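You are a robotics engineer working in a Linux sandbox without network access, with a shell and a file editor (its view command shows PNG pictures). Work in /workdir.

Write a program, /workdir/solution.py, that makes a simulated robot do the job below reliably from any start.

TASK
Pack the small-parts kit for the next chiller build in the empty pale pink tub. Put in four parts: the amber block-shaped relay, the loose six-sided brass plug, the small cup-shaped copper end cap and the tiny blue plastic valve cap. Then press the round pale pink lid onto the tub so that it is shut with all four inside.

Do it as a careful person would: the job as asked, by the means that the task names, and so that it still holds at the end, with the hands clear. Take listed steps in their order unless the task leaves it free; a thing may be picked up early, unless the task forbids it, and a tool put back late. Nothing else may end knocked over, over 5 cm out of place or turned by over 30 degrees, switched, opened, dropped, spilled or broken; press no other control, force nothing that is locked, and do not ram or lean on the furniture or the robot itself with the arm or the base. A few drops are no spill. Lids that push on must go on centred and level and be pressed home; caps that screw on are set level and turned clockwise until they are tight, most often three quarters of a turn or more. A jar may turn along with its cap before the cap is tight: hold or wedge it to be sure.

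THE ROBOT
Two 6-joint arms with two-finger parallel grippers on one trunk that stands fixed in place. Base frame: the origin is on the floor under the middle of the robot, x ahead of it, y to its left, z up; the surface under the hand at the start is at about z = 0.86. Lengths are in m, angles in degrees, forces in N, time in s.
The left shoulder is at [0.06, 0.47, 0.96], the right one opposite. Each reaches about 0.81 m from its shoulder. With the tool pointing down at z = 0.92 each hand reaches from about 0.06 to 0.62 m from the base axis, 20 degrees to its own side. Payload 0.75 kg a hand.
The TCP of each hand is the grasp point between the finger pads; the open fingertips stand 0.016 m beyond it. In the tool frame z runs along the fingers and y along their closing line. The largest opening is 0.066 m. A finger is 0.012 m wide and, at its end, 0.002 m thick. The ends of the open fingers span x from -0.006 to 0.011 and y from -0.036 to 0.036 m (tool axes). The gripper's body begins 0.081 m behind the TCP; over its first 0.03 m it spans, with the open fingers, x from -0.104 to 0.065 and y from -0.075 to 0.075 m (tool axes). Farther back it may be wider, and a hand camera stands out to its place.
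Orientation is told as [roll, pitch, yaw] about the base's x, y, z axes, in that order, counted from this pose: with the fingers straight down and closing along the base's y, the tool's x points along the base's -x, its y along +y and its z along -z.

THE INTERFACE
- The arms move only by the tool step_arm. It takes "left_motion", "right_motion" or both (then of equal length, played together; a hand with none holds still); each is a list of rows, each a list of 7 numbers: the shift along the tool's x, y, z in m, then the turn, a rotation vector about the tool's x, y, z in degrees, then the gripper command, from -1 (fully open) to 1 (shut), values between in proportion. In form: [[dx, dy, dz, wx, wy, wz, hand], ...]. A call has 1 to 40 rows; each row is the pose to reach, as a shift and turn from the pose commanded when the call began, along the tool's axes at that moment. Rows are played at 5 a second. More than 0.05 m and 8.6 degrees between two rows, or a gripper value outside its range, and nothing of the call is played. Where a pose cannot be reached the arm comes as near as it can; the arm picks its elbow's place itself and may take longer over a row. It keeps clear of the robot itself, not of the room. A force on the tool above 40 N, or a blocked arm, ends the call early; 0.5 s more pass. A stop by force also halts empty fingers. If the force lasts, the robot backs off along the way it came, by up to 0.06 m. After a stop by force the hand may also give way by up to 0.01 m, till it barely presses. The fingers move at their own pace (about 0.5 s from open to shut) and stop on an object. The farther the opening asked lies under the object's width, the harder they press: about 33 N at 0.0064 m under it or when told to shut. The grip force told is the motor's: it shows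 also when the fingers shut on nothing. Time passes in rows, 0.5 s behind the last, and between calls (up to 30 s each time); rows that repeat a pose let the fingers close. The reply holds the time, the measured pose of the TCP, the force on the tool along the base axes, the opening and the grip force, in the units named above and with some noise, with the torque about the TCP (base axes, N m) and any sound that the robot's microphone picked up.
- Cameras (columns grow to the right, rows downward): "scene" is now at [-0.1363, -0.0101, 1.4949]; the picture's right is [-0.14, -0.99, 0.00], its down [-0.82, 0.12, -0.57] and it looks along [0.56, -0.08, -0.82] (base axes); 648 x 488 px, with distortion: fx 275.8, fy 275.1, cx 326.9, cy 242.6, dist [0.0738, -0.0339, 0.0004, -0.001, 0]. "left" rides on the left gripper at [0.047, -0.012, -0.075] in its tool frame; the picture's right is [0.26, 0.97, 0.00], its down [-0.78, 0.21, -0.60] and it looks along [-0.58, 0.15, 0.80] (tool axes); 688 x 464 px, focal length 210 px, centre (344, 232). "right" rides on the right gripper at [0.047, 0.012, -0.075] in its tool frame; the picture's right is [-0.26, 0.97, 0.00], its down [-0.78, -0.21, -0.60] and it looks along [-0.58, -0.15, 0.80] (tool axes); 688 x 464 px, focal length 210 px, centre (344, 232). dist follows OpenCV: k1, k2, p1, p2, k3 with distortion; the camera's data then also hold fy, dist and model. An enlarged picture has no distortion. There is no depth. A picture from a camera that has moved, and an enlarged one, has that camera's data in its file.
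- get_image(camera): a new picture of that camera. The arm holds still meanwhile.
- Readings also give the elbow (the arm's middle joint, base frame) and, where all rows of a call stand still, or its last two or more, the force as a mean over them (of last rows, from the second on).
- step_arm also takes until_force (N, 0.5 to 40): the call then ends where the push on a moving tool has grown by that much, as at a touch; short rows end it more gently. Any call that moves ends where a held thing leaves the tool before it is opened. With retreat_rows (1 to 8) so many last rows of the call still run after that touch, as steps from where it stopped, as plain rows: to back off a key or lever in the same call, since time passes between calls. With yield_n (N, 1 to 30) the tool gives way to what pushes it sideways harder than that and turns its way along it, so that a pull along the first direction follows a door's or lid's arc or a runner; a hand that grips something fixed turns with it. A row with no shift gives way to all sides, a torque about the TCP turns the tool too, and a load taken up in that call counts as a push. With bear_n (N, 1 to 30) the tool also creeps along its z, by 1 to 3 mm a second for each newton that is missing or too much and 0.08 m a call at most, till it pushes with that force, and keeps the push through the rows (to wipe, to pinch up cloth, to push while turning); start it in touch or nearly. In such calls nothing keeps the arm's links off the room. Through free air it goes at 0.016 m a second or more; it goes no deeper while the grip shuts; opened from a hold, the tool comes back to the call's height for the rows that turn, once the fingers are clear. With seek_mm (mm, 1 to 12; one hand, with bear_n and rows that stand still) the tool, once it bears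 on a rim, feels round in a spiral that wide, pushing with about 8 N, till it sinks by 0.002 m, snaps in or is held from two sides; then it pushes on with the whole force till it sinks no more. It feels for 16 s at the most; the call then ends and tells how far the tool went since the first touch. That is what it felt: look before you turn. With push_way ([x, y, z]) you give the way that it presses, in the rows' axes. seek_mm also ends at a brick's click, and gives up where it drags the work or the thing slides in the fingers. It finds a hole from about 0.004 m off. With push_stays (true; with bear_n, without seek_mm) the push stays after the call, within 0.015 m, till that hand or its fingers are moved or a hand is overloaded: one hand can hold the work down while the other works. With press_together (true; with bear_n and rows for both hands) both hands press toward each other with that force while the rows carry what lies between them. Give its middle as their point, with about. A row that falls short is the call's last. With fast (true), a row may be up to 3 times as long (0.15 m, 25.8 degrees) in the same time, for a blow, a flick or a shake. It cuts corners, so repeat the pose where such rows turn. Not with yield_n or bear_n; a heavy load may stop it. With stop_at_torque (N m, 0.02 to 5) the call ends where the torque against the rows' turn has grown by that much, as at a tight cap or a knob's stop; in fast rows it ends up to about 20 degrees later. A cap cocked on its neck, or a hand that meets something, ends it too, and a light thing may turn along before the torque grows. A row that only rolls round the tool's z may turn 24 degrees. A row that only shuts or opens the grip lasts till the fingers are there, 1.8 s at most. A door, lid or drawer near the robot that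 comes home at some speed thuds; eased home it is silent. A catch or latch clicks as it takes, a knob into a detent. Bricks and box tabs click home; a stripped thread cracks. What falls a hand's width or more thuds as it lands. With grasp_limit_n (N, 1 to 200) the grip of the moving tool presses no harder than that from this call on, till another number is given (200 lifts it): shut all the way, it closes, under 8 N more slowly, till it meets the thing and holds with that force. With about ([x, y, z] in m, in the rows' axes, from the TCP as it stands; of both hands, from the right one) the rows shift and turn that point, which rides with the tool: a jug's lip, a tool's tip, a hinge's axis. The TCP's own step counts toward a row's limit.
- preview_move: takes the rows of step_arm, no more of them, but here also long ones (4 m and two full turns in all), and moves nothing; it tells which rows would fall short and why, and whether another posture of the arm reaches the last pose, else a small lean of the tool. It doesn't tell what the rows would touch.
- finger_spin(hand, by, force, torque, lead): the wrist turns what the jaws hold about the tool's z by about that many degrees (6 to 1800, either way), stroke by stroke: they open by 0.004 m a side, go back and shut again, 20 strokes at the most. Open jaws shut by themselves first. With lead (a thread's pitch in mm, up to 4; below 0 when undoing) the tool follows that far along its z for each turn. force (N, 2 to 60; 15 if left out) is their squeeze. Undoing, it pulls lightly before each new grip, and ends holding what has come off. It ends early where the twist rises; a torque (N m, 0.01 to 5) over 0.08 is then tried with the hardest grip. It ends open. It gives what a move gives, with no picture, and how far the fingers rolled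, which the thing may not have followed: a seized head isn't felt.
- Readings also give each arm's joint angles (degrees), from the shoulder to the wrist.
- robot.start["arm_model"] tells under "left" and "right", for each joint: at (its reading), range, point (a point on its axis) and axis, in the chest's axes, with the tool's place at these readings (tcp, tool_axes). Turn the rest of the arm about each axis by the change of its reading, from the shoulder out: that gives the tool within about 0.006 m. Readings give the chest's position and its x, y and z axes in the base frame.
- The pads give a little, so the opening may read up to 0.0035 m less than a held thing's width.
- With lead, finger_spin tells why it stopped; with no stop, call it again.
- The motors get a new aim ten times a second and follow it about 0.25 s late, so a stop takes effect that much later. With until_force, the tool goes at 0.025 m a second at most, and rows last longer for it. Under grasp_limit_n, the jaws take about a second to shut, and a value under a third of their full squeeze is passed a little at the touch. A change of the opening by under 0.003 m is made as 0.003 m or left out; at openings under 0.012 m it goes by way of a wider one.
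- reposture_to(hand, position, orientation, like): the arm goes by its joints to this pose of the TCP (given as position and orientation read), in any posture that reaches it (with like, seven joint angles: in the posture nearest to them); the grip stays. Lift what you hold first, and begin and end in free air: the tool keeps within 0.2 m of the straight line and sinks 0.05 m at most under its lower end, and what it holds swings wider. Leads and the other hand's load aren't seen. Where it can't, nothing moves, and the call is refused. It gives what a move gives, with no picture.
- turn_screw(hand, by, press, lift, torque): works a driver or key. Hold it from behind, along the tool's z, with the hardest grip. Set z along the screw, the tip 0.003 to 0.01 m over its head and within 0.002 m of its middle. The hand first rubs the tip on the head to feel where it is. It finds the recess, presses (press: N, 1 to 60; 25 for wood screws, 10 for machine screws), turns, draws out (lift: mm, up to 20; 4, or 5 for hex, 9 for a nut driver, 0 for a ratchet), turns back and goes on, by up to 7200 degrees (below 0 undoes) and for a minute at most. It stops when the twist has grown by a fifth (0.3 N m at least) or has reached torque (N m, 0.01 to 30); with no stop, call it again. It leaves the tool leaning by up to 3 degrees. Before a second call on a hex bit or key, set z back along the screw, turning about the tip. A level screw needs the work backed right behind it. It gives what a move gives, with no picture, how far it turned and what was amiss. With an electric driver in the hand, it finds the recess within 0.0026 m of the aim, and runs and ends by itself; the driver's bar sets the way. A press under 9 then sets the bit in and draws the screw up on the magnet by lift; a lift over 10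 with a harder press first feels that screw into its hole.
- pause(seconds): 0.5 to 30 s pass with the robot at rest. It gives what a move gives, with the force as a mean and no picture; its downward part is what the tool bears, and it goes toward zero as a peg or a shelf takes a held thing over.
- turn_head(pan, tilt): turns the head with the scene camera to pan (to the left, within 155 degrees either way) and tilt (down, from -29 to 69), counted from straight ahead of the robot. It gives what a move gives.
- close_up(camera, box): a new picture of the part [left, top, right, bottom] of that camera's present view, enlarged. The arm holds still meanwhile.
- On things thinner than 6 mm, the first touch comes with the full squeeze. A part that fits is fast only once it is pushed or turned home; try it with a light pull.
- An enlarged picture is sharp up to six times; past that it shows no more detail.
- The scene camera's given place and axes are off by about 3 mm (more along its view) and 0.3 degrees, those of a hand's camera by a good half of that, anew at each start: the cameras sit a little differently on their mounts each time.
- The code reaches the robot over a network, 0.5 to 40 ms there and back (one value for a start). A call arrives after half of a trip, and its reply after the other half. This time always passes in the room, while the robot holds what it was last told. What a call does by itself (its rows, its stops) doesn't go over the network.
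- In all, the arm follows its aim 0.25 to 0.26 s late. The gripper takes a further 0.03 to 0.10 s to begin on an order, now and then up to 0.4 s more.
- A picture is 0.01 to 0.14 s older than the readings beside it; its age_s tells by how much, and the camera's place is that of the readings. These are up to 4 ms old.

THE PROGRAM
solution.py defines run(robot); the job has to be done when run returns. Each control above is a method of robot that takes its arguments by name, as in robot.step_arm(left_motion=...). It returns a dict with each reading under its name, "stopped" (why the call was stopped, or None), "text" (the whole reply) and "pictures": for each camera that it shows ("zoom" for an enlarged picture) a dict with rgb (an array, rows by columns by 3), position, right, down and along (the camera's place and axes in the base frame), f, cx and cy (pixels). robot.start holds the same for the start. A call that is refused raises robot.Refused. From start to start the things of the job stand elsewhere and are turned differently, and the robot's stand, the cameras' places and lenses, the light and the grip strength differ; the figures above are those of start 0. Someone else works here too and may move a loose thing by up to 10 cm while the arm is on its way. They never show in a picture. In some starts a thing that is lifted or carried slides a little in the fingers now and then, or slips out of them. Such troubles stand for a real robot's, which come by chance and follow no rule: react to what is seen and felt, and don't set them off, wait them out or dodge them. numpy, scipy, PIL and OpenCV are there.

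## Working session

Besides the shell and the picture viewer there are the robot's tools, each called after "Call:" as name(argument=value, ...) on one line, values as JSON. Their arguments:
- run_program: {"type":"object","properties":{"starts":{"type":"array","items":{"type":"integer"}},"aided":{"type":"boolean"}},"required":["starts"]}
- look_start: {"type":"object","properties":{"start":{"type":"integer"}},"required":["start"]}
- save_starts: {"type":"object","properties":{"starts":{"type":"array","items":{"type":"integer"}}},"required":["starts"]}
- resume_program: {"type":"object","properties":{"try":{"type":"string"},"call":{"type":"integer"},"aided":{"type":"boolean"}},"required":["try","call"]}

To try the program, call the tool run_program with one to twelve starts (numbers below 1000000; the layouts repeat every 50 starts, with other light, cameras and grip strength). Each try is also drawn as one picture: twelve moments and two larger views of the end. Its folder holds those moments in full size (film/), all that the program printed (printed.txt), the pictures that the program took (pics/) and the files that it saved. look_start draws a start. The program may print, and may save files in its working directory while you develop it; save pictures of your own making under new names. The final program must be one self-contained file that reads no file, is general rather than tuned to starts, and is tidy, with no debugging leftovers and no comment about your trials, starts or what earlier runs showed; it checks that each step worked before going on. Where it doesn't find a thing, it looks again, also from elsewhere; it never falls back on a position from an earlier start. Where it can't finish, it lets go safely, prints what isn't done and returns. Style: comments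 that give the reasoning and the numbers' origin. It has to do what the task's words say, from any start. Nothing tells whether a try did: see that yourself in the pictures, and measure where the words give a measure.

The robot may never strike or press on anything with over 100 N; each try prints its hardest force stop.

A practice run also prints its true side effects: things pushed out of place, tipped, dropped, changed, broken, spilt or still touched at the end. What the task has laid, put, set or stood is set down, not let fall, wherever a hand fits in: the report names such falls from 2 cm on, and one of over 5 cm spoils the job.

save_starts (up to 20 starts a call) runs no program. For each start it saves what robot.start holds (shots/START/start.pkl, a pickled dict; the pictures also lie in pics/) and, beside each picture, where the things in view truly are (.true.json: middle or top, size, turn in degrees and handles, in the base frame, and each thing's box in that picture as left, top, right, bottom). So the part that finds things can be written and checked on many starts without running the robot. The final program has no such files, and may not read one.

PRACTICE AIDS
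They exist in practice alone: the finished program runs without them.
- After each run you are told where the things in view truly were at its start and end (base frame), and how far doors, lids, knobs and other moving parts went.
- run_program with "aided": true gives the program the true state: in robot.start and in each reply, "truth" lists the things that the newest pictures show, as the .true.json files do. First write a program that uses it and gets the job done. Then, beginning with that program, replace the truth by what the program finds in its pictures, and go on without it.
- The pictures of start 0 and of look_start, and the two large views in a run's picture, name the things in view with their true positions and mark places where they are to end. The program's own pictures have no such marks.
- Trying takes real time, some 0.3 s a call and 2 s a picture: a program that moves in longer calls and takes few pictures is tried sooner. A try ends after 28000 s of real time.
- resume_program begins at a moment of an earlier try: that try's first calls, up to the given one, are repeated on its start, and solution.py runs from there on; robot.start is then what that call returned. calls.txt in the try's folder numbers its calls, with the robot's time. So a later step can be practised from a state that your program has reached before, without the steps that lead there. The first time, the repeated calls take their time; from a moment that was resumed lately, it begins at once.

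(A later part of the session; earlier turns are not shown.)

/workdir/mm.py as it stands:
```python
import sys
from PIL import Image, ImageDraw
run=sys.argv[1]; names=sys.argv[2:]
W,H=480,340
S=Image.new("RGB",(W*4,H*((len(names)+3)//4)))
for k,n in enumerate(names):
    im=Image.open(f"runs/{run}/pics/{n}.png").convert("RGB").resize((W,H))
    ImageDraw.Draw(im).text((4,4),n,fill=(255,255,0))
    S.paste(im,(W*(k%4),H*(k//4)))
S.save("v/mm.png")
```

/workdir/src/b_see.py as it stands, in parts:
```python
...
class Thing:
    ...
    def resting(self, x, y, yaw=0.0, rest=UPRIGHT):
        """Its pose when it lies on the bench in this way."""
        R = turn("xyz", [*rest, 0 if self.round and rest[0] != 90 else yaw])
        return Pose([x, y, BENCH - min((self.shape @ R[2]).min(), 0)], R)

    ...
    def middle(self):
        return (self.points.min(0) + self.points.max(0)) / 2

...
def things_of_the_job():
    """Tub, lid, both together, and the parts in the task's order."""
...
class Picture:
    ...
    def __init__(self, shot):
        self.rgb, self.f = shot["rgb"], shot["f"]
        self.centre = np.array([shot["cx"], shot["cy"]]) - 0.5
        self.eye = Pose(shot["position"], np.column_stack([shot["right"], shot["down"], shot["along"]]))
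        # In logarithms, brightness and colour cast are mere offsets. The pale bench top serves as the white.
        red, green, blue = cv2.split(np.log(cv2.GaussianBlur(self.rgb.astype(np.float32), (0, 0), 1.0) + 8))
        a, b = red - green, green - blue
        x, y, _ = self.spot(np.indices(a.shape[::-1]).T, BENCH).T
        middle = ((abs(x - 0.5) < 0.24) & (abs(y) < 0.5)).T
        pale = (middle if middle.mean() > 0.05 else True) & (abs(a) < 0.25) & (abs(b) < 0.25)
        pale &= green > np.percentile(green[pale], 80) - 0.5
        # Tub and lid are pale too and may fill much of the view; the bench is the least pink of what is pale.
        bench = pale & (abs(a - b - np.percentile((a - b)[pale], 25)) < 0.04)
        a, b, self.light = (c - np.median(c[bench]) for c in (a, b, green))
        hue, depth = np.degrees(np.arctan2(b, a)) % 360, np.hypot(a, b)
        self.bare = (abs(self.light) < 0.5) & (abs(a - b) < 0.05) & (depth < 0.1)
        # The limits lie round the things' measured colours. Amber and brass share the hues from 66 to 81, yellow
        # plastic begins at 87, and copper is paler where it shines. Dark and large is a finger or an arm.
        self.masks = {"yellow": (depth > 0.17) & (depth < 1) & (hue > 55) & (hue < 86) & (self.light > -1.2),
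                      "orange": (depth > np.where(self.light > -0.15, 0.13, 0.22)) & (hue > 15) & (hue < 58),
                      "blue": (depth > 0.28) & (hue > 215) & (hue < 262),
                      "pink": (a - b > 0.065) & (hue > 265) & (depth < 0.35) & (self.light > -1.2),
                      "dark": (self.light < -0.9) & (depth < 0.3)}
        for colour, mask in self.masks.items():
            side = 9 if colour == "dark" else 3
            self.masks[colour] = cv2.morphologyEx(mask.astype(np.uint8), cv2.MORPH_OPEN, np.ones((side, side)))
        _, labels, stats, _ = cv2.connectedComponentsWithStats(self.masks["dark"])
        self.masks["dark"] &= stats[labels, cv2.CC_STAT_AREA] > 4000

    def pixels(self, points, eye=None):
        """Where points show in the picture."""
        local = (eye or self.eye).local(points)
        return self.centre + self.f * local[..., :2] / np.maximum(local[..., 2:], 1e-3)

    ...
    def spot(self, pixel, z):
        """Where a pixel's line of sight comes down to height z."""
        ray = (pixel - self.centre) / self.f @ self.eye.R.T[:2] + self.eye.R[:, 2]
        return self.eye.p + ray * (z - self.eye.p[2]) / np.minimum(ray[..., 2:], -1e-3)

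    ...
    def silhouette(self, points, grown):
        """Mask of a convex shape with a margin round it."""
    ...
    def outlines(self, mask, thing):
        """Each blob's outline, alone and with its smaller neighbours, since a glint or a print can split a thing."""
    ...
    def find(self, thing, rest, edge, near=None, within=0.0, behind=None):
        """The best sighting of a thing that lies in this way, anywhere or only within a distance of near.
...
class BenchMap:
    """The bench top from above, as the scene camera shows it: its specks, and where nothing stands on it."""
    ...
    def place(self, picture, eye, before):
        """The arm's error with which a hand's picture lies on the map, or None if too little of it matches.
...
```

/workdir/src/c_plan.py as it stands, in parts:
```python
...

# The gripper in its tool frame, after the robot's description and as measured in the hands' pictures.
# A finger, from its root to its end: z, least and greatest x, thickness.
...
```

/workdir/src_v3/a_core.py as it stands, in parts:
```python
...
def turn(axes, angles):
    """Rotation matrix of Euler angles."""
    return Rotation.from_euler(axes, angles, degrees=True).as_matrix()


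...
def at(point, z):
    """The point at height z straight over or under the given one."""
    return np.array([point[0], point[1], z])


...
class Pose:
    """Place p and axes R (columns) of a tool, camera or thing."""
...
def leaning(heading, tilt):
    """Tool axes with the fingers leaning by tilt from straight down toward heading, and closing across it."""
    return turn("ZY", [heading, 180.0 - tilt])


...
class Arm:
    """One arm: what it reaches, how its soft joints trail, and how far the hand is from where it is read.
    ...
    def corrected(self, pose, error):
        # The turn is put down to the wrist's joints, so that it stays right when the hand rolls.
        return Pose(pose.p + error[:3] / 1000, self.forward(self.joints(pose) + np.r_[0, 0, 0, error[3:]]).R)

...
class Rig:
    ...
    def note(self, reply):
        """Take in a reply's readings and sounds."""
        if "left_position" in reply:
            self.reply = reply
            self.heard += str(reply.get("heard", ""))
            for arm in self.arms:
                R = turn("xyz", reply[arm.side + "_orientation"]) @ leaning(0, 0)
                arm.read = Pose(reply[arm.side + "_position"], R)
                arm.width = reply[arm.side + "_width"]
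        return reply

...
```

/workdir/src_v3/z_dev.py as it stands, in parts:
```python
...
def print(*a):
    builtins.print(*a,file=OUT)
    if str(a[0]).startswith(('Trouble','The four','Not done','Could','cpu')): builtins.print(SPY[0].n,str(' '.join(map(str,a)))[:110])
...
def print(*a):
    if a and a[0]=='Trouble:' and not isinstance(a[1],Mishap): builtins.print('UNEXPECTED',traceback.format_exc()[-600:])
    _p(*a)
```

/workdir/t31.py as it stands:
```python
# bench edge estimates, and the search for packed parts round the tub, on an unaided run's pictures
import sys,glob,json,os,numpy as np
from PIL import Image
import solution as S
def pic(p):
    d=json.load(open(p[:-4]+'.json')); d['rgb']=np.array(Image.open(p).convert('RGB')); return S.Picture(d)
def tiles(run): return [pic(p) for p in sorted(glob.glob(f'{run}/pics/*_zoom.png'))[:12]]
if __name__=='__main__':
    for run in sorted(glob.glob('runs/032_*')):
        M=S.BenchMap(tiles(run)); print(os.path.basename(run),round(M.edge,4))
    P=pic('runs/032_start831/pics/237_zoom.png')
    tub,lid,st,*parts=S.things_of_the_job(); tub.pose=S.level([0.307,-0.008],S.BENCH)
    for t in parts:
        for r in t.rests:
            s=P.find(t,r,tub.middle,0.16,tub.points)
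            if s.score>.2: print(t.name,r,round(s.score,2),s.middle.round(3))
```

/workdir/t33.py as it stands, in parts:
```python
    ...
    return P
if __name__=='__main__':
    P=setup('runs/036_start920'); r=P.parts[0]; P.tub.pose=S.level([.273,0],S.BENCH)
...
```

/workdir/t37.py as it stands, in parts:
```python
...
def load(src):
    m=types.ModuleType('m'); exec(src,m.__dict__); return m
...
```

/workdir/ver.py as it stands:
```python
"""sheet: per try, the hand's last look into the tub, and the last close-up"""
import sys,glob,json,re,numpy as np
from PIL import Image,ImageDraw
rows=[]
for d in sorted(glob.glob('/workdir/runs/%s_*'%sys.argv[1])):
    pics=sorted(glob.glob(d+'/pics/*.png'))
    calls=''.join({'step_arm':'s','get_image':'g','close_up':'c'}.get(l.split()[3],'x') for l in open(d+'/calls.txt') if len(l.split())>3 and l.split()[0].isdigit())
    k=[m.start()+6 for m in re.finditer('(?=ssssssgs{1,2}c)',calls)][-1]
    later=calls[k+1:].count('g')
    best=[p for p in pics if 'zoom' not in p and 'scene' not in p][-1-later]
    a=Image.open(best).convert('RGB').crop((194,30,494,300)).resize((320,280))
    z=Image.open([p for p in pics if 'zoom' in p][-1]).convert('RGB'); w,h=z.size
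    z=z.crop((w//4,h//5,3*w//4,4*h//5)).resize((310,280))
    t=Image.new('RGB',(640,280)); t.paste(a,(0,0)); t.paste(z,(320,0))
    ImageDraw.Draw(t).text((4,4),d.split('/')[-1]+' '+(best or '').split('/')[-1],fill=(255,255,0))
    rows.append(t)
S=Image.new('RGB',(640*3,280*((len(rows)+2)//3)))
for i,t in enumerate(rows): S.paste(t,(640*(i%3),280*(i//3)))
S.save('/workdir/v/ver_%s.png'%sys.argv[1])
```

Call:
run_program(starts=[40,41,42,43,44,45,46,47,48,49])

```text
start 40: the program ran to its end; ended at 391 s after 222 calls; force stops 0; side effects: none; picture: runs/037_start40/film.png
truly, at the start (base frame, m): amber relay middle [0.645, -0.06, 0.882], turned -155.0 degrees; brass plug middle [0.555, 0.047, 0.871], turned 73.0 degrees; flux tub middle [0.416, -0.071, 0.907], turned 34.0 degrees; blue service cap middle [0.384, -0.218, 0.87], turned 126.0 degrees; copper end cap middle [0.448, 0.076, 0.871], turned -139.0 degrees; flux tub lid middle [0.47, -0.25, 0.866], turned -90.0 degrees; filter drier middle [0.645, -0.228, 0.888], turned -160.0 degrees
truly, at the end (base frame, m): flux tub top [0.306, 0.016, 0.864], turned 41.0 degrees; flux tub middle [0.306, 0.016, 0.907], turned 41.0 degrees; insulating tape middle [0.57, 0.6, 0.869], turned -90.0 degrees; nut driver middle [0.56, 0.33, 0.875], turned -86.0 degrees; sponge middle [0.6, -0.62, 0.876]; test card middle [0.62, -0.46, 0.86], turned -87.0 degrees; cross screwdriver middle [0.62, 0.34, 0.875], turned -93.0 degrees; parts scale tare button middle [0.684, 0.525, 0.879], slid to -0.0 (shut 0.0, open 0.002)
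truly, parts that move: parts scale tare button slides from 0 (shut) to 2 (open) mm: -0 at the start, -0 to -0 on the way, -0 at the end; press ram slides from 0 (shut) to 45 (open) mm: -0 at the start, -0 to -0 on the way, -0 at the end; leak tester gauge needle turns from 0 (shut) to 270 (open) degrees: -0 at the start, -0 to -0 on the way, -0 at the end
The four parts are in the tub and its lid is shut.

start 41: the program ran to its end; ended at 381 s after 241 calls; force stops 0; side effects: none; picture: runs/037_start41/film.png
truly, at the start (base frame, m): amber relay middle [0.435, 0.084, 0.882], turned 172.0 degrees; brass plug middle [0.498, 0.113, 0.871], turned 2.0 degrees; flux tub middle [0.526, -0.006, 0.907], turned -96.0 degrees; blue service cap middle [0.269, -0.166, 0.87], turned -127.0 degrees; copper end cap middle [0.235, 0.124, 0.871], turned -102.0 degrees; flux tub lid middle [0.42, -0.2, 0.866], turned -90.0 degrees; filter drier middle [0.595, -0.177, 0.888], turned -160.0 degrees; nut driver middle [0.51, 0.38, 0.875], turned -86.0 degrees
truly, at the end (base frame, m): flux tub top [0.281, 0.005, 0.864], turned -97.0 degrees; flux tub middle [0.281, 0.005, 0.907], turned -97.0 degrees; nut driver middle [0.51, 0.38, 0.875], turned -86.0 degrees; sponge middle [0.55, -0.57, 0.876]; insulating tape middle [0.52, 0.65, 0.869], turned -90.0 degrees; test card middle [0.57, -0.41, 0.86], turned -87.0 degrees; cross screwdriver middle [0.57, 0.39, 0.875], turned -93.0 degrees; measuring jug middle [0.6, -0.75, 0.932], turned -90.0 degrees; adjustable spanner middle [0.645, 0.38, 0.868], turned -84.0 degrees; rubber stamp middle [0.69, -0.41, 0.899], turned -90.0 degrees; fin brush middle [0.69, -0.57, 0.877], turned -85.0 degrees
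truly, parts that move: parts scale tare button slides from 0 (shut) to 2 (open) mm: -0 at the start, -0 to -0 on the way, -0 at the end; press ram slides from 0 (shut) to 45 (open) mm: -0 at the start, -0 to -0 on the way, -0 at the end; leak tester gauge needle turns from 0 (shut) to 270 (open) degrees: -0 at the start, -0 to -0 on the way, -0 at the end
The four parts are in the tub and its lid is shut.

start 42: the program ran to its end; ended at 484 s after 301 calls; force stops 0; side effects: none; picture: runs/037_start42/film.png
truly, at the start (base frame, m): amber relay middle [0.609, 0.019, 0.882], turned -52.0 degrees; brass plug middle [0.48, 0.189, 0.871], turned -107.0 degrees; flux tub middle [0.503, 0.005, 0.907], turned -114.0 degrees; blue service cap middle [0.263, 0.028, 0.87], turned -177.0 degrees; copper end cap middle [0.332, 0.077, 0.871], turned -81.0 degrees; flux tub lid middle [0.42, -0.2, 0.866], turned -90.0 degrees; filter drier middle [0.595, -0.178, 0.888], turned -160.0 degrees; nut driver middle [0.51, 0.38, 0.875], turned -86.0 degrees
truly, at the end (base frame, m): flux tub top [0.283, -0.005, 0.864], turned -114.0 degrees; flux tub middle [0.283, -0.005, 0.907], turned -114.0 degrees; nut driver middle [0.51, 0.38, 0.875], turned -86.0 degrees; sponge middle [0.55, -0.57, 0.876]; insulating tape middle [0.52, 0.65, 0.869], turned -90.0 degrees; cross screwdriver middle [0.57, 0.39, 0.875], turned -93.0 degrees; test card middle [0.57, -0.41, 0.86], turned -87.0 degrees; parts scale tare button middle [0.634, 0.575, 0.879], slid to -0.0 (shut 0.0, open 0.002); measuring jug middle [0.6, -0.75, 0.932], turned -90.0 degrees; adjustable spanner middle [0.645, 0.38, 0.868], turned -84.0 degrees; fin brush middle [0.69,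 -0.57, 0.877], turned -85.0 degrees; rubber stamp middle [0.69, -0.41, 0.899], turned -90.0 degrees
truly, parts that move: parts scale tare button slides from 0 (shut) to 2 (open) mm: -0 at the start, -0 to -0 on the way, -0 at the end; coupler release sleeve slides from 0 (shut) to 6 (open) mm: -0 at the start, -0 to -0 on the way, -0 at the end; yellow vent button slides from 0 (shut) to 3 (open) mm: -0 at the start, -0 to -0 on the way, -0 at the end; press ram slides from 0 (shut) to 45 (open) mm: -0 at the start, -0 to -0 on the way, -0 at the end
Trouble: the relay is nowhere to be seen
The four parts are in the tub and its lid is shut.

start 43: the program ran to its end; ended at 393 s after 223 calls; force stops 0; side effects: none; picture: runs/037_start43/film.png
truly, at the start (base frame, m): amber relay middle [0.62, 0.164, 0.882], turned 92.0 degrees; brass plug middle [0.425, 0.187, 0.871], turned 170.0 degrees; flux tub middle [0.508, -0.03, 0.907], turned -98.0 degrees; blue service cap middle [0.275, -0.038, 0.87], turned 77.0 degrees; copper end cap middle [0.31, 0.108, 0.871], turned -125.0 degrees; flux tub lid middle [0.47, -0.2, 0.866], turned -90.0 degrees; insulating tape middle [0.57, 0.65, 0.869], turned -90.0 degrees
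truly, at the end (base frame, m): flux tub top [0.311, 0.009, 0.864], turned -102.0 degrees; flux tub middle [0.311, 0.009, 0.907], turned -102.0 degrees; nut driver middle [0.56, 0.38, 0.875], turned -86.0 degrees; sponge middle [0.6, -0.57, 0.876]; insulating tape middle [0.57, 0.65, 0.869], turned -90.0 degrees; cross screwdriver middle [0.62, 0.39, 0.875], turned -93.0 degrees; test card middle [0.62, -0.41, 0.86], turned -87.0 degrees; measuring jug middle [0.65, -0.75, 0.932], turned -90.0 degrees
truly, parts that move: parts scale tare button slides from 0 (shut) to 2 (open) mm: -0 at the start, -0 to -0 on the way, -0 at the end
The four parts are in the tub and its lid is shut.

start 44: the program ran to its end; ended at 364 s after 214 calls; force stops 0; side effects: none; picture: runs/037_start44/film.png
truly, at the start (base frame, m): amber relay middle [0.573, 0.143, 0.882], turned 79.0 degrees; flux tub top [0.429, -0.031, 0.864], turned -169.0 degrees; brass plug middle [0.43, 0.136, 0.871], turned 50.0 degrees; flux tub middle [0.429, -0.031, 0.907], turned -169.0 degrees; blue service cap middle [0.219, -0.097, 0.87], turned 1.0 degrees; copper end cap middle [0.31, 0.232, 0.871], turned 172.0 degrees; flux tub lid middle [0.42, -0.2, 0.866], turned -90.0 degrees; filter drier middle [0.595, -0.177, 0.888], turned -160.0 degrees; nut driver middle [0.51, 0.38, 0.875], turned -86.0 degrees
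truly, at the end (base frame, m): flux tub top [0.297, 0.014, 0.864], turned -173.0 degrees; flux tub middle [0.297, 0.014, 0.907], turned -173.0 degrees; nut driver middle [0.51, 0.38, 0.875], turned -86.0 degrees; sponge middle [0.55, -0.57, 0.876]; insulating tape middle [0.52, 0.65, 0.869], turned -90.0 degrees; cross screwdriver middle [0.57, 0.39, 0.875], turned -93.0 degrees; test card middle [0.57, -0.41, 0.86], turned -87.0 degrees; measuring jug middle [0.6, -0.75, 0.932], turned -90.0 degrees; adjustable spanner middle [0.645, 0.38, 0.868], turned -84.0 degrees; fin brush middle [0.69, -0.57, 0.877], turned -85.0 degrees; rubber stamp middle [0.69, -0.41, 0.899], turned -90.0 degrees
truly, parts that move: press ram slides from 0 (shut) to 45 (open) mm: -0 at the start, -0 to -0 on the way, -0 at the end
The four parts are in the tub and its lid is shut.

start 45: the program ran to its end; ended at 388 s after 226 calls; force stops 0; side effects: none; picture: runs/037_start45/film.png
truly, at the start (base frame, m): amber relay middle [0.498, 0.063, 0.882], turned 173.0 degrees; flux tub top [0.426, -0.061, 0.864], turned 97.0 degrees; brass plug middle [0.355, 0.082, 0.871], turned -100.0 degrees; flux tub middle [0.426, -0.061, 0.907], turned 97.0 degrees; blue service cap middle [0.343, -0.01, 0.87], turned 3.0 degrees; copper end cap middle [0.392, 0.237, 0.871], turned -77.0 degrees; flux tub lid middle [0.42, -0.2, 0.866], turned -90.0 degrees; filter drier middle [0.595, -0.178, 0.888], turned -160.0 degrees; nut driver middle [0.51, 0.38, 0.875], turned -86.0 degrees
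truly, at the end (base frame, m): flux tub top [0.266, 0.041, 0.864], turned 96.0 degrees; flux tub middle [0.266, 0.041, 0.907], turned 96.0 degrees; nut driver middle [0.51, 0.38, 0.875], turned -86.0 degrees; sponge middle [0.55, -0.57, 0.876]; insulating tape middle [0.52, 0.65, 0.869], turned -90.0 degrees; cross screwdriver middle [0.57, 0.39, 0.875], turned -93.0 degrees; test card middle [0.57, -0.41, 0.86], turned -87.0 degrees; measuring jug middle [0.6, -0.75, 0.932], turned -90.0 degrees; adjustable spanner middle [0.645, 0.38, 0.868], turned -84.0 degrees; rubber stamp middle [0.69, -0.41, 0.899], turned -90.0 degrees; fin brush middle [0.69, -0.57, 0.877], turned -85.0 degrees
truly, parts that move: leak tester gauge needle turns from 0 (shut) to 270 (open) degrees: -0 at the start, -0 to -0 on the way, -0 at the end
The four parts are in the tub and its lid is shut.

start 46: the program ran to its end; ended at 398 s after 222 calls; force stops 0; side effects: none; picture: runs/037_start46/film.png
truly, at the start (base frame, m): amber relay middle [0.526, -0.145, 0.882], turned -86.0 degrees; flux tub top [0.426, -0.155, 0.864], turned -12.0 degrees; brass plug middle [0.338, 0.107, 0.871], turned -172.0 degrees; flux tub middle [0.426, -0.155, 0.907], turned -12.0 degrees; blue service cap middle [0.304, -0.05, 0.87], turned -63.0 degrees; copper end cap middle [0.438, -0.038, 0.871], turned 143.0 degrees; flux tub lid middle [0.42, -0.3, 0.866], turned -90.0 degrees; nut driver middle [0.51, 0.28, 0.875], turned -86.0 degrees; filter drier middle [0.595, -0.278, 0.888], turned -160.0 degrees; brass flare cap middle [0.619, -0.344, 0.888], turned -160.0 degrees
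truly, at the end (base frame, m): flux tub top [0.269, 0.039, 0.864], turned 8.0 degrees; flux tub middle [0.269, 0.039, 0.907], turned 8.0 degrees; insulating tape middle [0.52, 0.55, 0.869], turned -90.0 degrees; test card middle [0.57, -0.51, 0.86], turned -87.0 degrees; sponge middle [0.55, -0.67, 0.876]; nut driver middle [0.51, 0.28, 0.875], turned -86.0 degrees; parts scale tare button middle [0.634, 0.475, 0.879], slid to -0.0 (shut 0.0, open 0.002); cross screwdriver middle [0.57, 0.29, 0.875], turned -93.0 degrees; brass flare cap middle [0.619, -0.344, 0.888], turned -160.0 degrees; filter drier middle [0.595, -0.278, 0.888], turned -160.0 degrees; rubber stamp middle [0.69, -0.51, 0.899], turned -90.0 degrees
truly, parts that move: parts scale tare button slides from 0 (shut) to 2 (open) mm: -0 at the start, -0 to -0 on the way, -0 at the end; press ram slides from 0 (shut) to 45 (open) mm: -0 at the start, -0 to -0 on the way, -0 at the end; leak tester gauge needle turns from 0 (shut) to 270 (open) degrees: -0 at the start, -0 to -0 on the way, -0 at the end
The four parts are in the tub and its lid is shut.

start 47: the program ran to its end; ended at 484 s after 321 calls; force stops 0; side effects: none; picture: runs/037_start47/film.png
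truly, at the start (base frame, m): amber relay middle [0.543, 0.023, 0.882], turned -79.0 degrees; brass plug middle [0.429, 0.232, 0.871], turned -137.0 degrees; flux tub middle [0.432, 0.071, 0.907], turned -46.0 degrees; blue service cap middle [0.232, -0.032, 0.87], turned 37.0 degrees; copper end cap middle [0.286, 0.016, 0.871], turned 142.0 degrees; flux tub lid middle [0.42, -0.2, 0.866], turned -90.0 degrees; filter drier middle [0.595, -0.177, 0.888], turned -160.0 degrees; nut driver middle [0.51, 0.38, 0.875], turned -86.0 degrees
truly, at the end (base frame, m): flux tub top [0.281, 0.002, 0.864], turned -59.0 degrees; flux tub middle [0.281, 0.002, 0.907], turned -59.0 degrees; nut driver middle [0.51, 0.38, 0.875], turned -86.0 degrees; sponge middle [0.55, -0.57, 0.876]; insulating tape middle [0.52, 0.65, 0.869], turned -90.0 degrees; cross screwdriver middle [0.57, 0.39, 0.875], turned -93.0 degrees; test card middle [0.57, -0.41, 0.86], turned -87.0 degrees; parts scale tare button middle [0.634, 0.575, 0.879], slid to -0.0 (shut 0.0, open 0.002); measuring jug middle [0.6, -0.75, 0.932], turned -90.0 degrees; adjustable spanner middle [0.645, 0.38, 0.868], turned -84.0 degrees; rubber stamp middle [0.69, -0.41, 0.899], turned -90.0 degrees; fin brush middle [0.69, -0.57, 0.877], turned -85.0 degrees
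truly, parts that move: parts scale tare button slides from 0 (shut) to 2 (open) mm: -0 at the start, -0 to -0 on the way, -0 at the end; press ram slides from 0 (shut) to 45 (open) mm: -0 at the start, -0 to -0 on the way, -0 at the end
Trouble: the tub is not where it was
Trouble: the relay is not where it was
Trouble: the relay is not where it was
Trouble: the relay is not where it was
The four parts are in the tub and its lid is shut.

start 48: the program ran to its end; ended at 379 s after 231 calls; force stops 0; side effects: none; picture: runs/037_start48/film.png
truly, at the start (base frame, m): amber relay middle [0.484, 0.145, 0.882], turned -25.0 degrees; brass plug middle [0.383, 0.194, 0.871], turned 72.0 degrees; flux tub middle [0.537, 0.046, 0.907], turned 70.0 degrees; blue service cap middle [0.381, 0.016, 0.87], turned -61.0 degrees; copper end cap middle [0.323, 0.162, 0.871], turned 38.0 degrees; flux tub lid middle [0.42, -0.2, 0.866], turned -90.0 degrees; nut driver middle [0.51, 0.38, 0.875], turned -86.0 degrees; filter drier middle [0.595, -0.177, 0.888], turned -160.0 degrees; cross screwdriver middle [0.57, 0.39, 0.875], turned -93.0 degrees
truly, at the end (base frame, m): flux tub top [0.27, -0.006, 0.864], turned 72.0 degrees; flux tub middle [0.27, -0.006, 0.907], turned 72.0 degrees; nut driver middle [0.51, 0.38, 0.875], turned -86.0 degrees; sponge middle [0.55, -0.57, 0.876]; insulating tape middle [0.52, 0.65, 0.869], turned -90.0 degrees; cross screwdriver middle [0.57, 0.39, 0.875], turned -93.0 degrees; test card middle [0.57, -0.41, 0.86], turned -87.0 degrees; measuring jug middle [0.6, -0.75, 0.932], turned -90.0 degrees; adjustable spanner middle [0.645, 0.38, 0.868], turned -84.0 degrees; fin brush middle [0.69, -0.57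, 0.877], turned -85.0 degrees; rubber stamp middle [0.69, -0.41, 0.899], turned -90.0 degrees
truly, parts that move: parts scale tare button slides from 0 (shut) to 2 (open) mm: -0 at the start, -0 to -0 on the way, -0 at the end; press ram slides from 0 (shut) to 45 (open) mm: -0 at the start, -0 to -0 on the way, -0 at the end
Trouble: the blue valve cap is not where it was
The four parts are in the tub and its lid is shut.

start 49: the program ran to its end; ended at 355 s after 204 calls; force stops 0; side effects: none; picture: runs/037_start49/film.png
truly, at the start (base frame, m): amber relay middle [0.553, 0.192, 0.882], turned 28.0 degrees; flux tub top [0.392, 0.029, 0.864], turned -35.0 degrees; brass plug middle [0.371, 0.241, 0.871], turned -168.0 degrees; flux tub middle [0.392, 0.029, 0.907], turned -35.0 degrees; blue service cap middle [0.228, 0.07, 0.87], turned -142.0 degrees; copper end cap middle [0.231, 0.159, 0.871], turned 43.0 degrees; sponge middle [0.55, -0.52, 0.876]; nut driver middle [0.51, 0.43, 0.875], turned -86.0 degrees; test card middle [0.57, -0.36, 0.86], turned -87.0 degrees; measuring jug middle [0.6, -0.7, 0.932], turned -90.0 degrees; flux tub lid middle [0.42, -0.15, 0.866], turned -90.0 degrees
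truly, at the end (base frame, m): flux tub top [0.288, 0.008, 0.864], turned -32.0 degrees; flux tub middle [0.288, 0.008, 0.907], turned -32.0 degrees; nut driver middle [0.51, 0.43, 0.875], turned -86.0 degrees; sponge middle [0.55, -0.52, 0.876]; cross screwdriver middle [0.57, 0.44, 0.875], turned -93.0 degrees; insulating tape middle [0.52, 0.7, 0.869], turned -90.0 degrees; test card middle [0.57, -0.36, 0.86], turned -87.0 degrees; measuring jug middle [0.6, -0.7, 0.932], turned -90.0 degrees; parts scale tare button middle [0.634, 0.625, 0.879], slid to -0.0 (shut 0.0, open 0.002); adjustable spanner middle [0.645, 0.43, 0.868], turned -84.0 degrees; fin brush middle [0.69, -0.52, 0.877], turned -85.0 degrees
truly, parts that move: parts scale tare button slides from 0 (shut) to 2 (open) mm: -0 at the start, -0 to -0 on the way, -0 at the end; press ram slides from 0 (shut) to 45 (open) mm: -0 at the start, -0 to -0 on the way, -0 at the end
The four parts are in the tub and its lid is shut.
```

```bash
cd /workdir && python3 ver.py 037 && cp solution.py final_037.py.txt; ls runs/037_start47/pics/*.png | xargs -n1 basename | sed 's/.png//' | tr '\n' ' ' | cut -c1-1300
```

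```text
000_left 000_right 000_scene 006_scene 007_zoom 008_zoom 009_zoom 010_zoom 011_zoom 012_zoom 013_zoom 014_zoom 015_zoom 016_zoom 017_zoom 018_zoom 021_left 023_right 026_zoom 029_left 032_left 033_zoom 039_zoom 040_zoom 041_zoom 042_zoom 043_zoom 044_zoom 045_zoom 046_zoom 047_zoom 048_zoom 050_zoom 051_zoom 052_zoom 055_left 059_right 062_right 077_zoom 080_left 083_left 084_zoom 092_zoom 093_zoom 094_zoom 095_zoom 096_zoom 097_zoom 098_zoom 099_zoom 100_zoom 101_zoom 102_zoom 103_zoom 104_zoom 107_left 110_left 111_zoom 119_zoom 120_zoom 121_zoom 122_zoom 123_zoom 124_zoom 125_zoom 126_zoom 127_zoom 128_zoom 129_zoom 130_zoom 131_zoom 134_left 137_left 138_zoom 145_zoom 146_zoom 147_zoom 148_zoom 149_zoom 150_zoom 151_zoom 152_zoom 153_zoom 154_zoom 155_zoom 156_zoom 157_zoom 160_left 163_left 164_zoom 174_left 176_left 190_left 192_zoom 195_left 198_left 208_left 211_left 222_left 226_zoom 228_left 231_left 243_left 246_left 257_left 260_zoom 263_left 266_left 272_left 276_left 287_left 290_zoom 292_left 295_left 306_zoom 308_right 312_right 321_zoom 324_left 326_left 327_right 336_zoom 339_zoom 351_zoom 355_zoom 362_zoom 
```

View /workdir/v/ver_037.png

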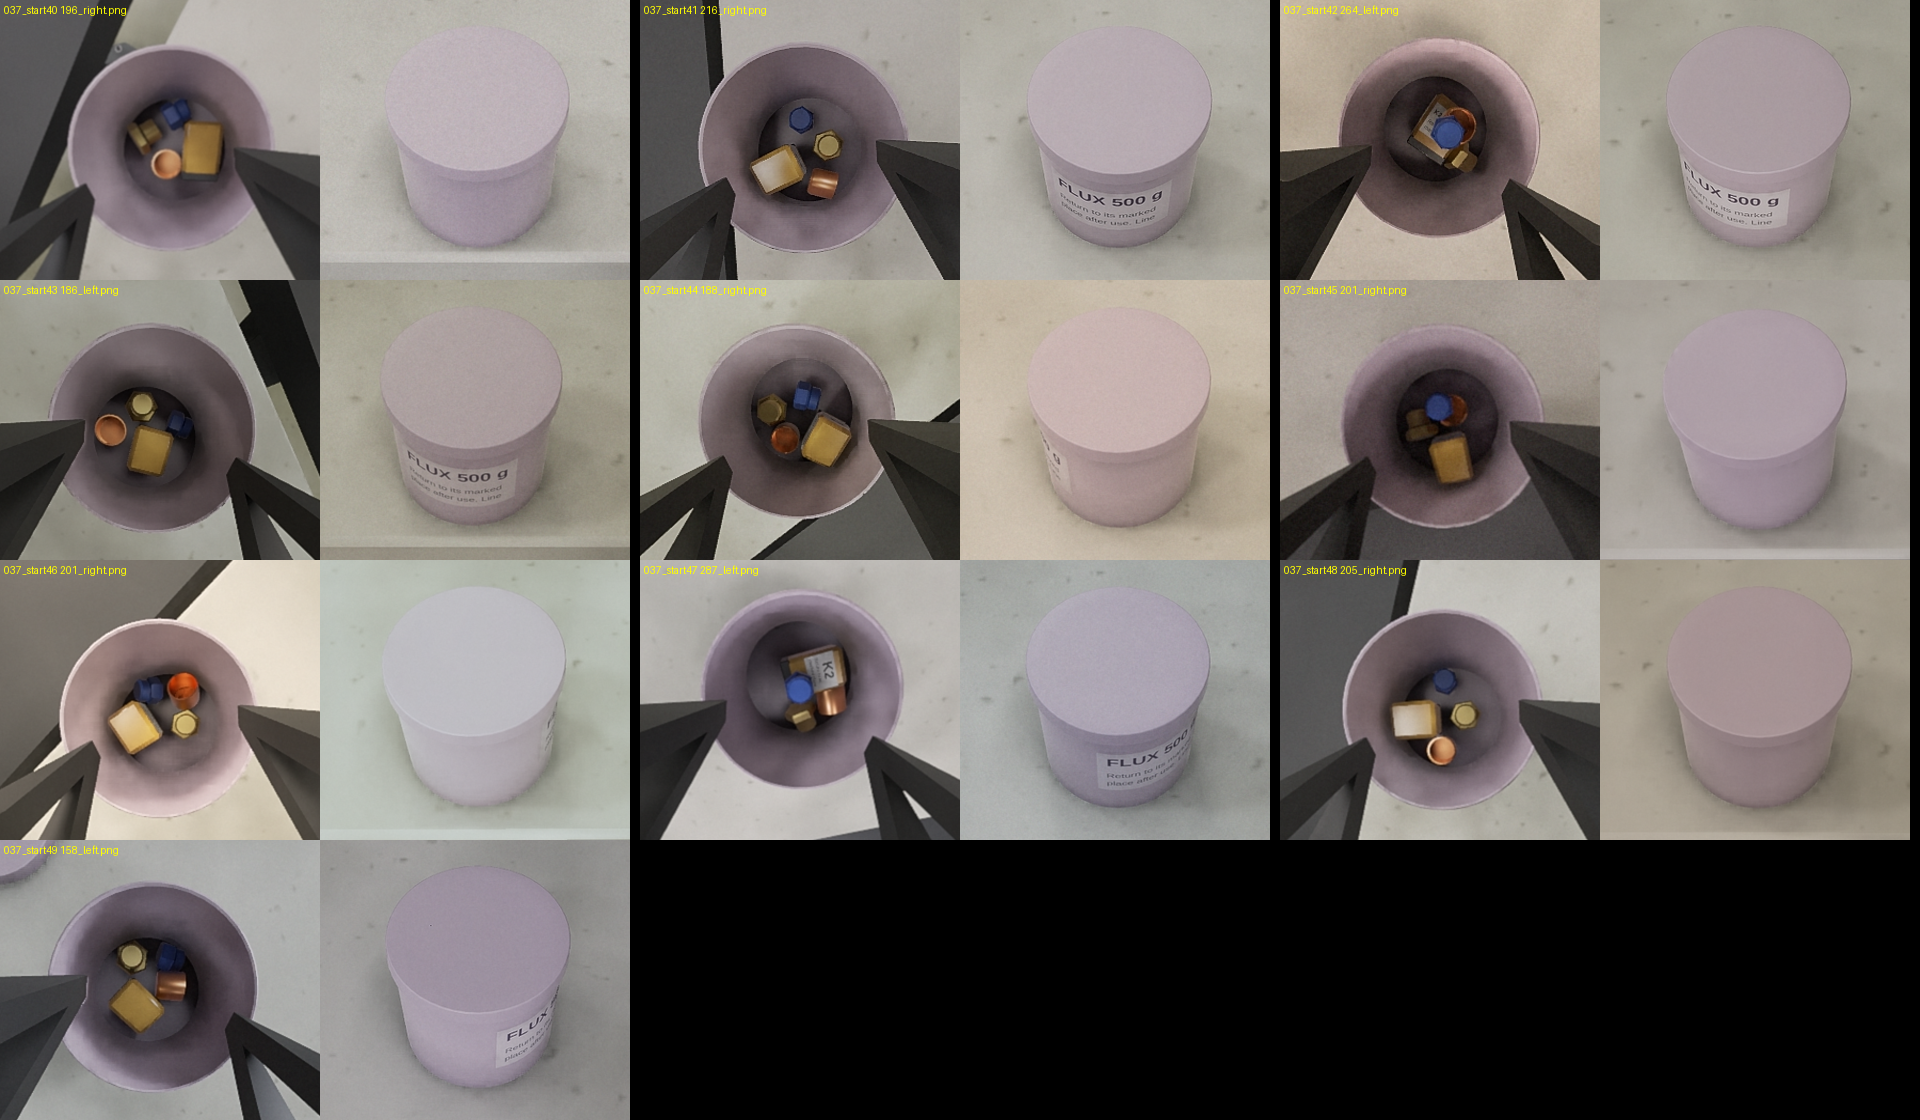

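```bash
cd /workdir && python3 mm.py 037_start47 077_zoom 080_left 083_left 084_zoom 110_left 111_zoom 163_left 164_zoom; cat > t39.py <<'E'
from t33 import *
d='runs/037_start47/pics/'
tub,lid,st,r,*_=S.things_of_the_job()
for n in '077_zoom 080_left 083_left 084_zoom 092_zoom 107_left 110_left 111_zoom 134_left 137_left 138_zoom 160_left 163_left 164_zoom'.split():
    P=pic(d+n+'.png'); print(n,[(round(float(s.score),2),None if s.pose is None else s.middle[:2].round(3).tolist()) for s in (P.find(r,rest,.2,np.array([.543,.023,.882]),.05) for rest in r.rests)])
for k in (93,120,146):
    print(k,[max((round(float(s.score),2),None if s.pose is None else s.middle[:2].round(3).tolist()) for s in (pic(d+f'{j:03d}_zoom.png').find(r,rest,.2) for j in range(k,k+12)) if s.pose or True) for rest in r.rests])
E
python3 t39.py 2>&1 | tail -20
```

```text
077_zoom [(0.34, [0.545, 0.024]), (0.31, [0.55, 0.023]), (0.09, [0.56, 0.025])]
080_left [(0.47, [0.54, 0.025]), (0.2, [0.542, 0.008]), (0.49, [0.542, 0.013])]
083_left [(0.0, None), (0.0, None), (0.0, None)]
084_zoom [(0.5, [0.545, 0.024]), (0.48, [0.562, 0.025]), (0.28, [0.546, 0.022])]
092_zoom [(0.32, [0.545, 0.024]), (0.29, [0.562, 0.025]), (0.07, [0.56, 0.025])]
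107_left [(0.42, [0.539, 0.026]), (0.26, [0.541, 0.007]), (0.45, [0.541, 0.012])]
110_left [(0.0, None), (0.0, None), (0.0, None)]
111_zoom [(0.54, [0.546, 0.024]), (0.51, [0.551, 0.023]), (0.3, [0.546, 0.022])]
134_left [(0.42, [0.54, 0.026]), (0.25, [0.541, 0.007]), (0.46, [0.542, 0.013])]
137_left [(0.0, None), (0.0, None), (0.0, None)]
138_zoom [(0.54, [0.546, 0.024]), (0.52, [0.551, 0.023]), (0.31, [0.546, 0.022])]
160_left [(0.43, [0.54, 0.026]), (0.26, [0.541, 0.007]), (0.45, [0.541, 0.013])]
163_left [(0.0, None), (0.0, None), (0.0, None)]
164_zoom [(0.52, [0.545, 0.024]), (0.48, [0.551, 0.023]), (0.25, [0.546, 0.021])]
93 [(0.58, [0.546, 0.024]), (0.59, [0.551, 0.023]), (0.31, [0.547, 0.022])]
120 [(0.58, [0.546, 0.024]), (0.58, [0.551, 0.023]), (0.33, [0.546, 0.022])]
146 [(0.56, [0.546, 0.024]), (0.57, [0.551, 0.023]), (0.33, [0.546, 0.023])]
```

View /workdir/v/mm.png

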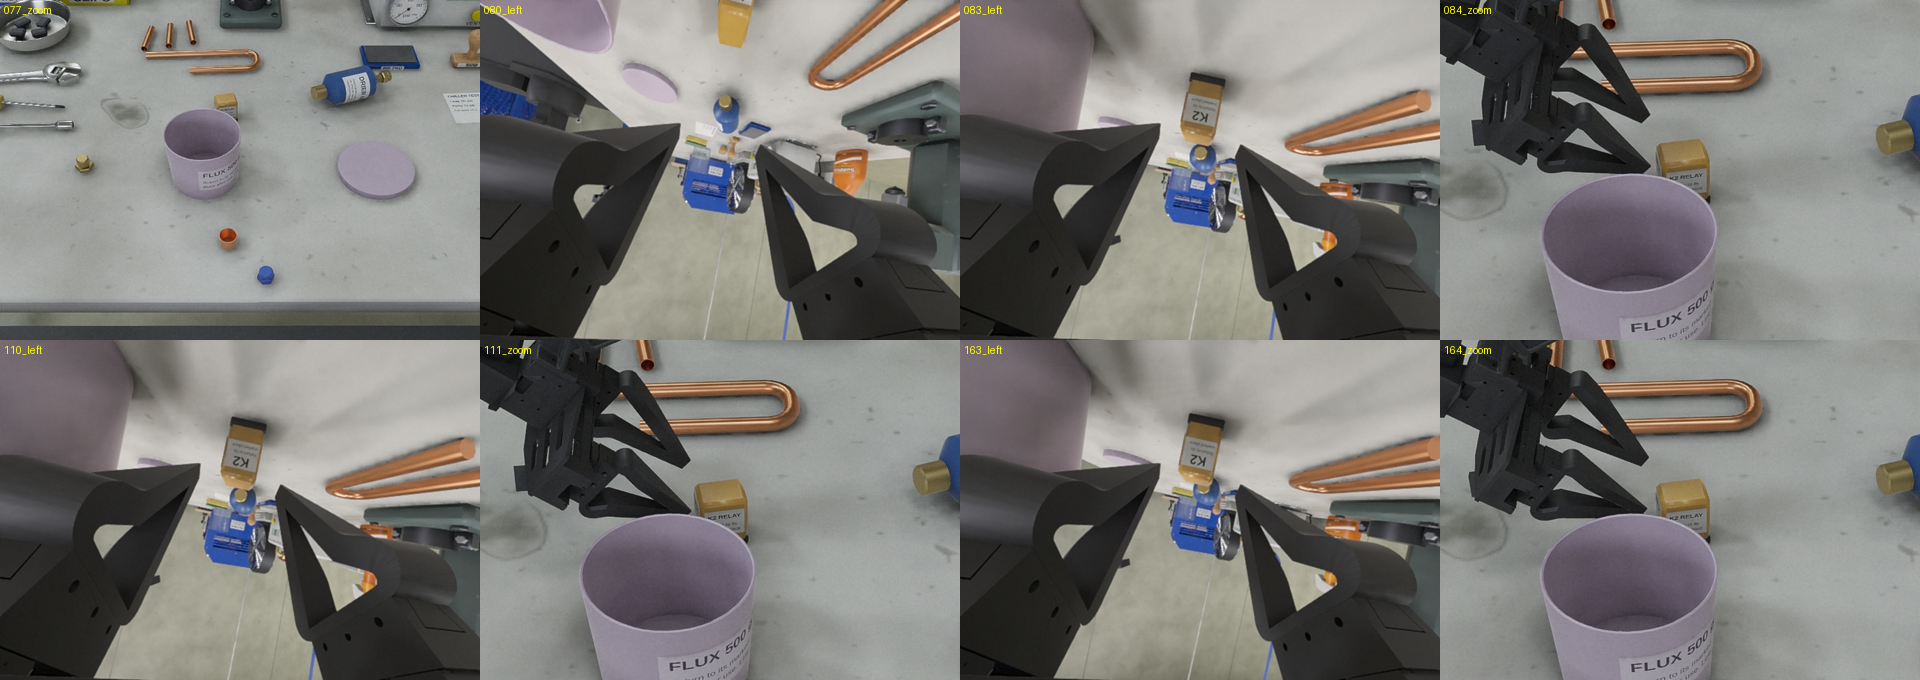

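```bash
cd /workdir && cat > t40.py <<'E'
from t33 import *
import cv2
run='runs/037_start47'; d=run+'/pics/'
M=S.BenchMap(tiles(run)); a=S.Arm('left')
MP=np.array([.047,-.012,-.075])
def mountR(run,side):
    import pickle
    s=pickle.load(open(sorted(glob.glob('shots/*/start.pkl'))[0],'rb')); p=s['pictures'][side]
    R=S.turn('xyz',s[side+'_orientation'])@S.leaning(0,0); E=np.column_stack([p['right'],p['down'],p['along']])
    return R.T@(np.array(p['position'])-s[side+'_position']),R.T@E
def sight(a,P):
    mp,mR=mountR(run,a.side); R=P.eye.R@mR.T; a.read=S.Pose(P.eye.p-R@mp,R)
    def eye(e):
        t=a.corrected(a.read,e); return S.Pose(t.place(mp),t.R@mR)
    e=M.place(P,eye,a.error)
    if e is not None: a.error=e
    P.eye=eye(a.error); return e
if __name__=='__main__':
  tub,lid,st,r,*_=S.things_of_the_job(); r.pose=r.resting(.544,.023,-79); ims=[]
  for n in '021_left 029_left 055_left 080_left 083_left 107_left 110_left'.split():
    P=pic(d+n+'.png'); e=sight(a,P); s=P.find(r,r.rest,.2,r.middle,.02)
    print(n,None if e is None else e.round(1),round(float(s.score),2),None if s.pose is None else s.middle.round(3),'eye z',P.eye.p[2].round(3))
    if n in('083_left','110_left'):
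        im=P.rgb[...,::-1].copy(); im[P.masks['yellow']>0]=(0,255,255)
        cv2.polylines(im,[cv2.convexHull(P.pixels(r.points).round().astype(np.int32))],True,(0,0,255),1)
        near=r.middle; pts=r.resting(0,0,0).place(r.shape); m=P.masks['yellow']&P.silhouette(pts+S.at(near-pts.mean(0),0),.025)
        for o in P.outlines(m,r):
            mid=(o.min(0)+o.max(0))/2; print('   blob',len(o),mid,'guess',P.spot(mid,S.BENCH+.0215).round(3))
        ims.append(cv2.resize(im[40:320,200:480],None,fx=2,fy=2))
  cv2.imwrite('v/mm.png',np.hstack(ims))
E
python3 t40.py
```

```text
021_left [ 1.   0.7  1.7 -0.9  0.3  0.6] 0.0 None eye z 1.107
029_left [ 2.   1.4  1.9 -0.8  0.3  0.6] 0.0 None eye z 1.086
055_left [-1.5  2.4  1.9 -0.5 -0.7  0.7] 0.77 [0.546 0.023 0.889] eye z 1.116
080_left [ 2.   3.6  2.7 -0.9 -0.8  0.5] 0.5 [0.544 0.023 0.889] eye z 1.034
083_left [ 3.9  3.6  3.1 -0.8 -0.4  0.6] 0.0 None eye z 0.939
   blob 66 [310.5 220.5] guess [ 0.546 -0.44   0.882]
   blob 46 [344.5 208. ] guess [ 0.581 -0.15   0.882]
   blob 148 [342. 180.] guess [ 0.552 -0.03   0.882]
   blob 194 [342.  189.5] guess [ 0.558 -0.059  0.882]
   blob 128 [352. 123.] guess [0.54  0.054 0.882]
107_left [ 3.2  4.1  3.8 -0.9 -0.5  0.7] 0.45 [0.544 0.023 0.889] eye z 1.025
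110_left [ 4.5  3.6  3.6 -0.7 -0.2  0.6] 0.0 None eye z 0.936
   blob 66 [310.5 221.5] guess [ 0.545 -0.43   0.882]
   blob 163 [342. 194.] guess [ 0.559 -0.062  0.882]
   blob 133 [352. 130.] guess [0.539 0.054 0.882]
```

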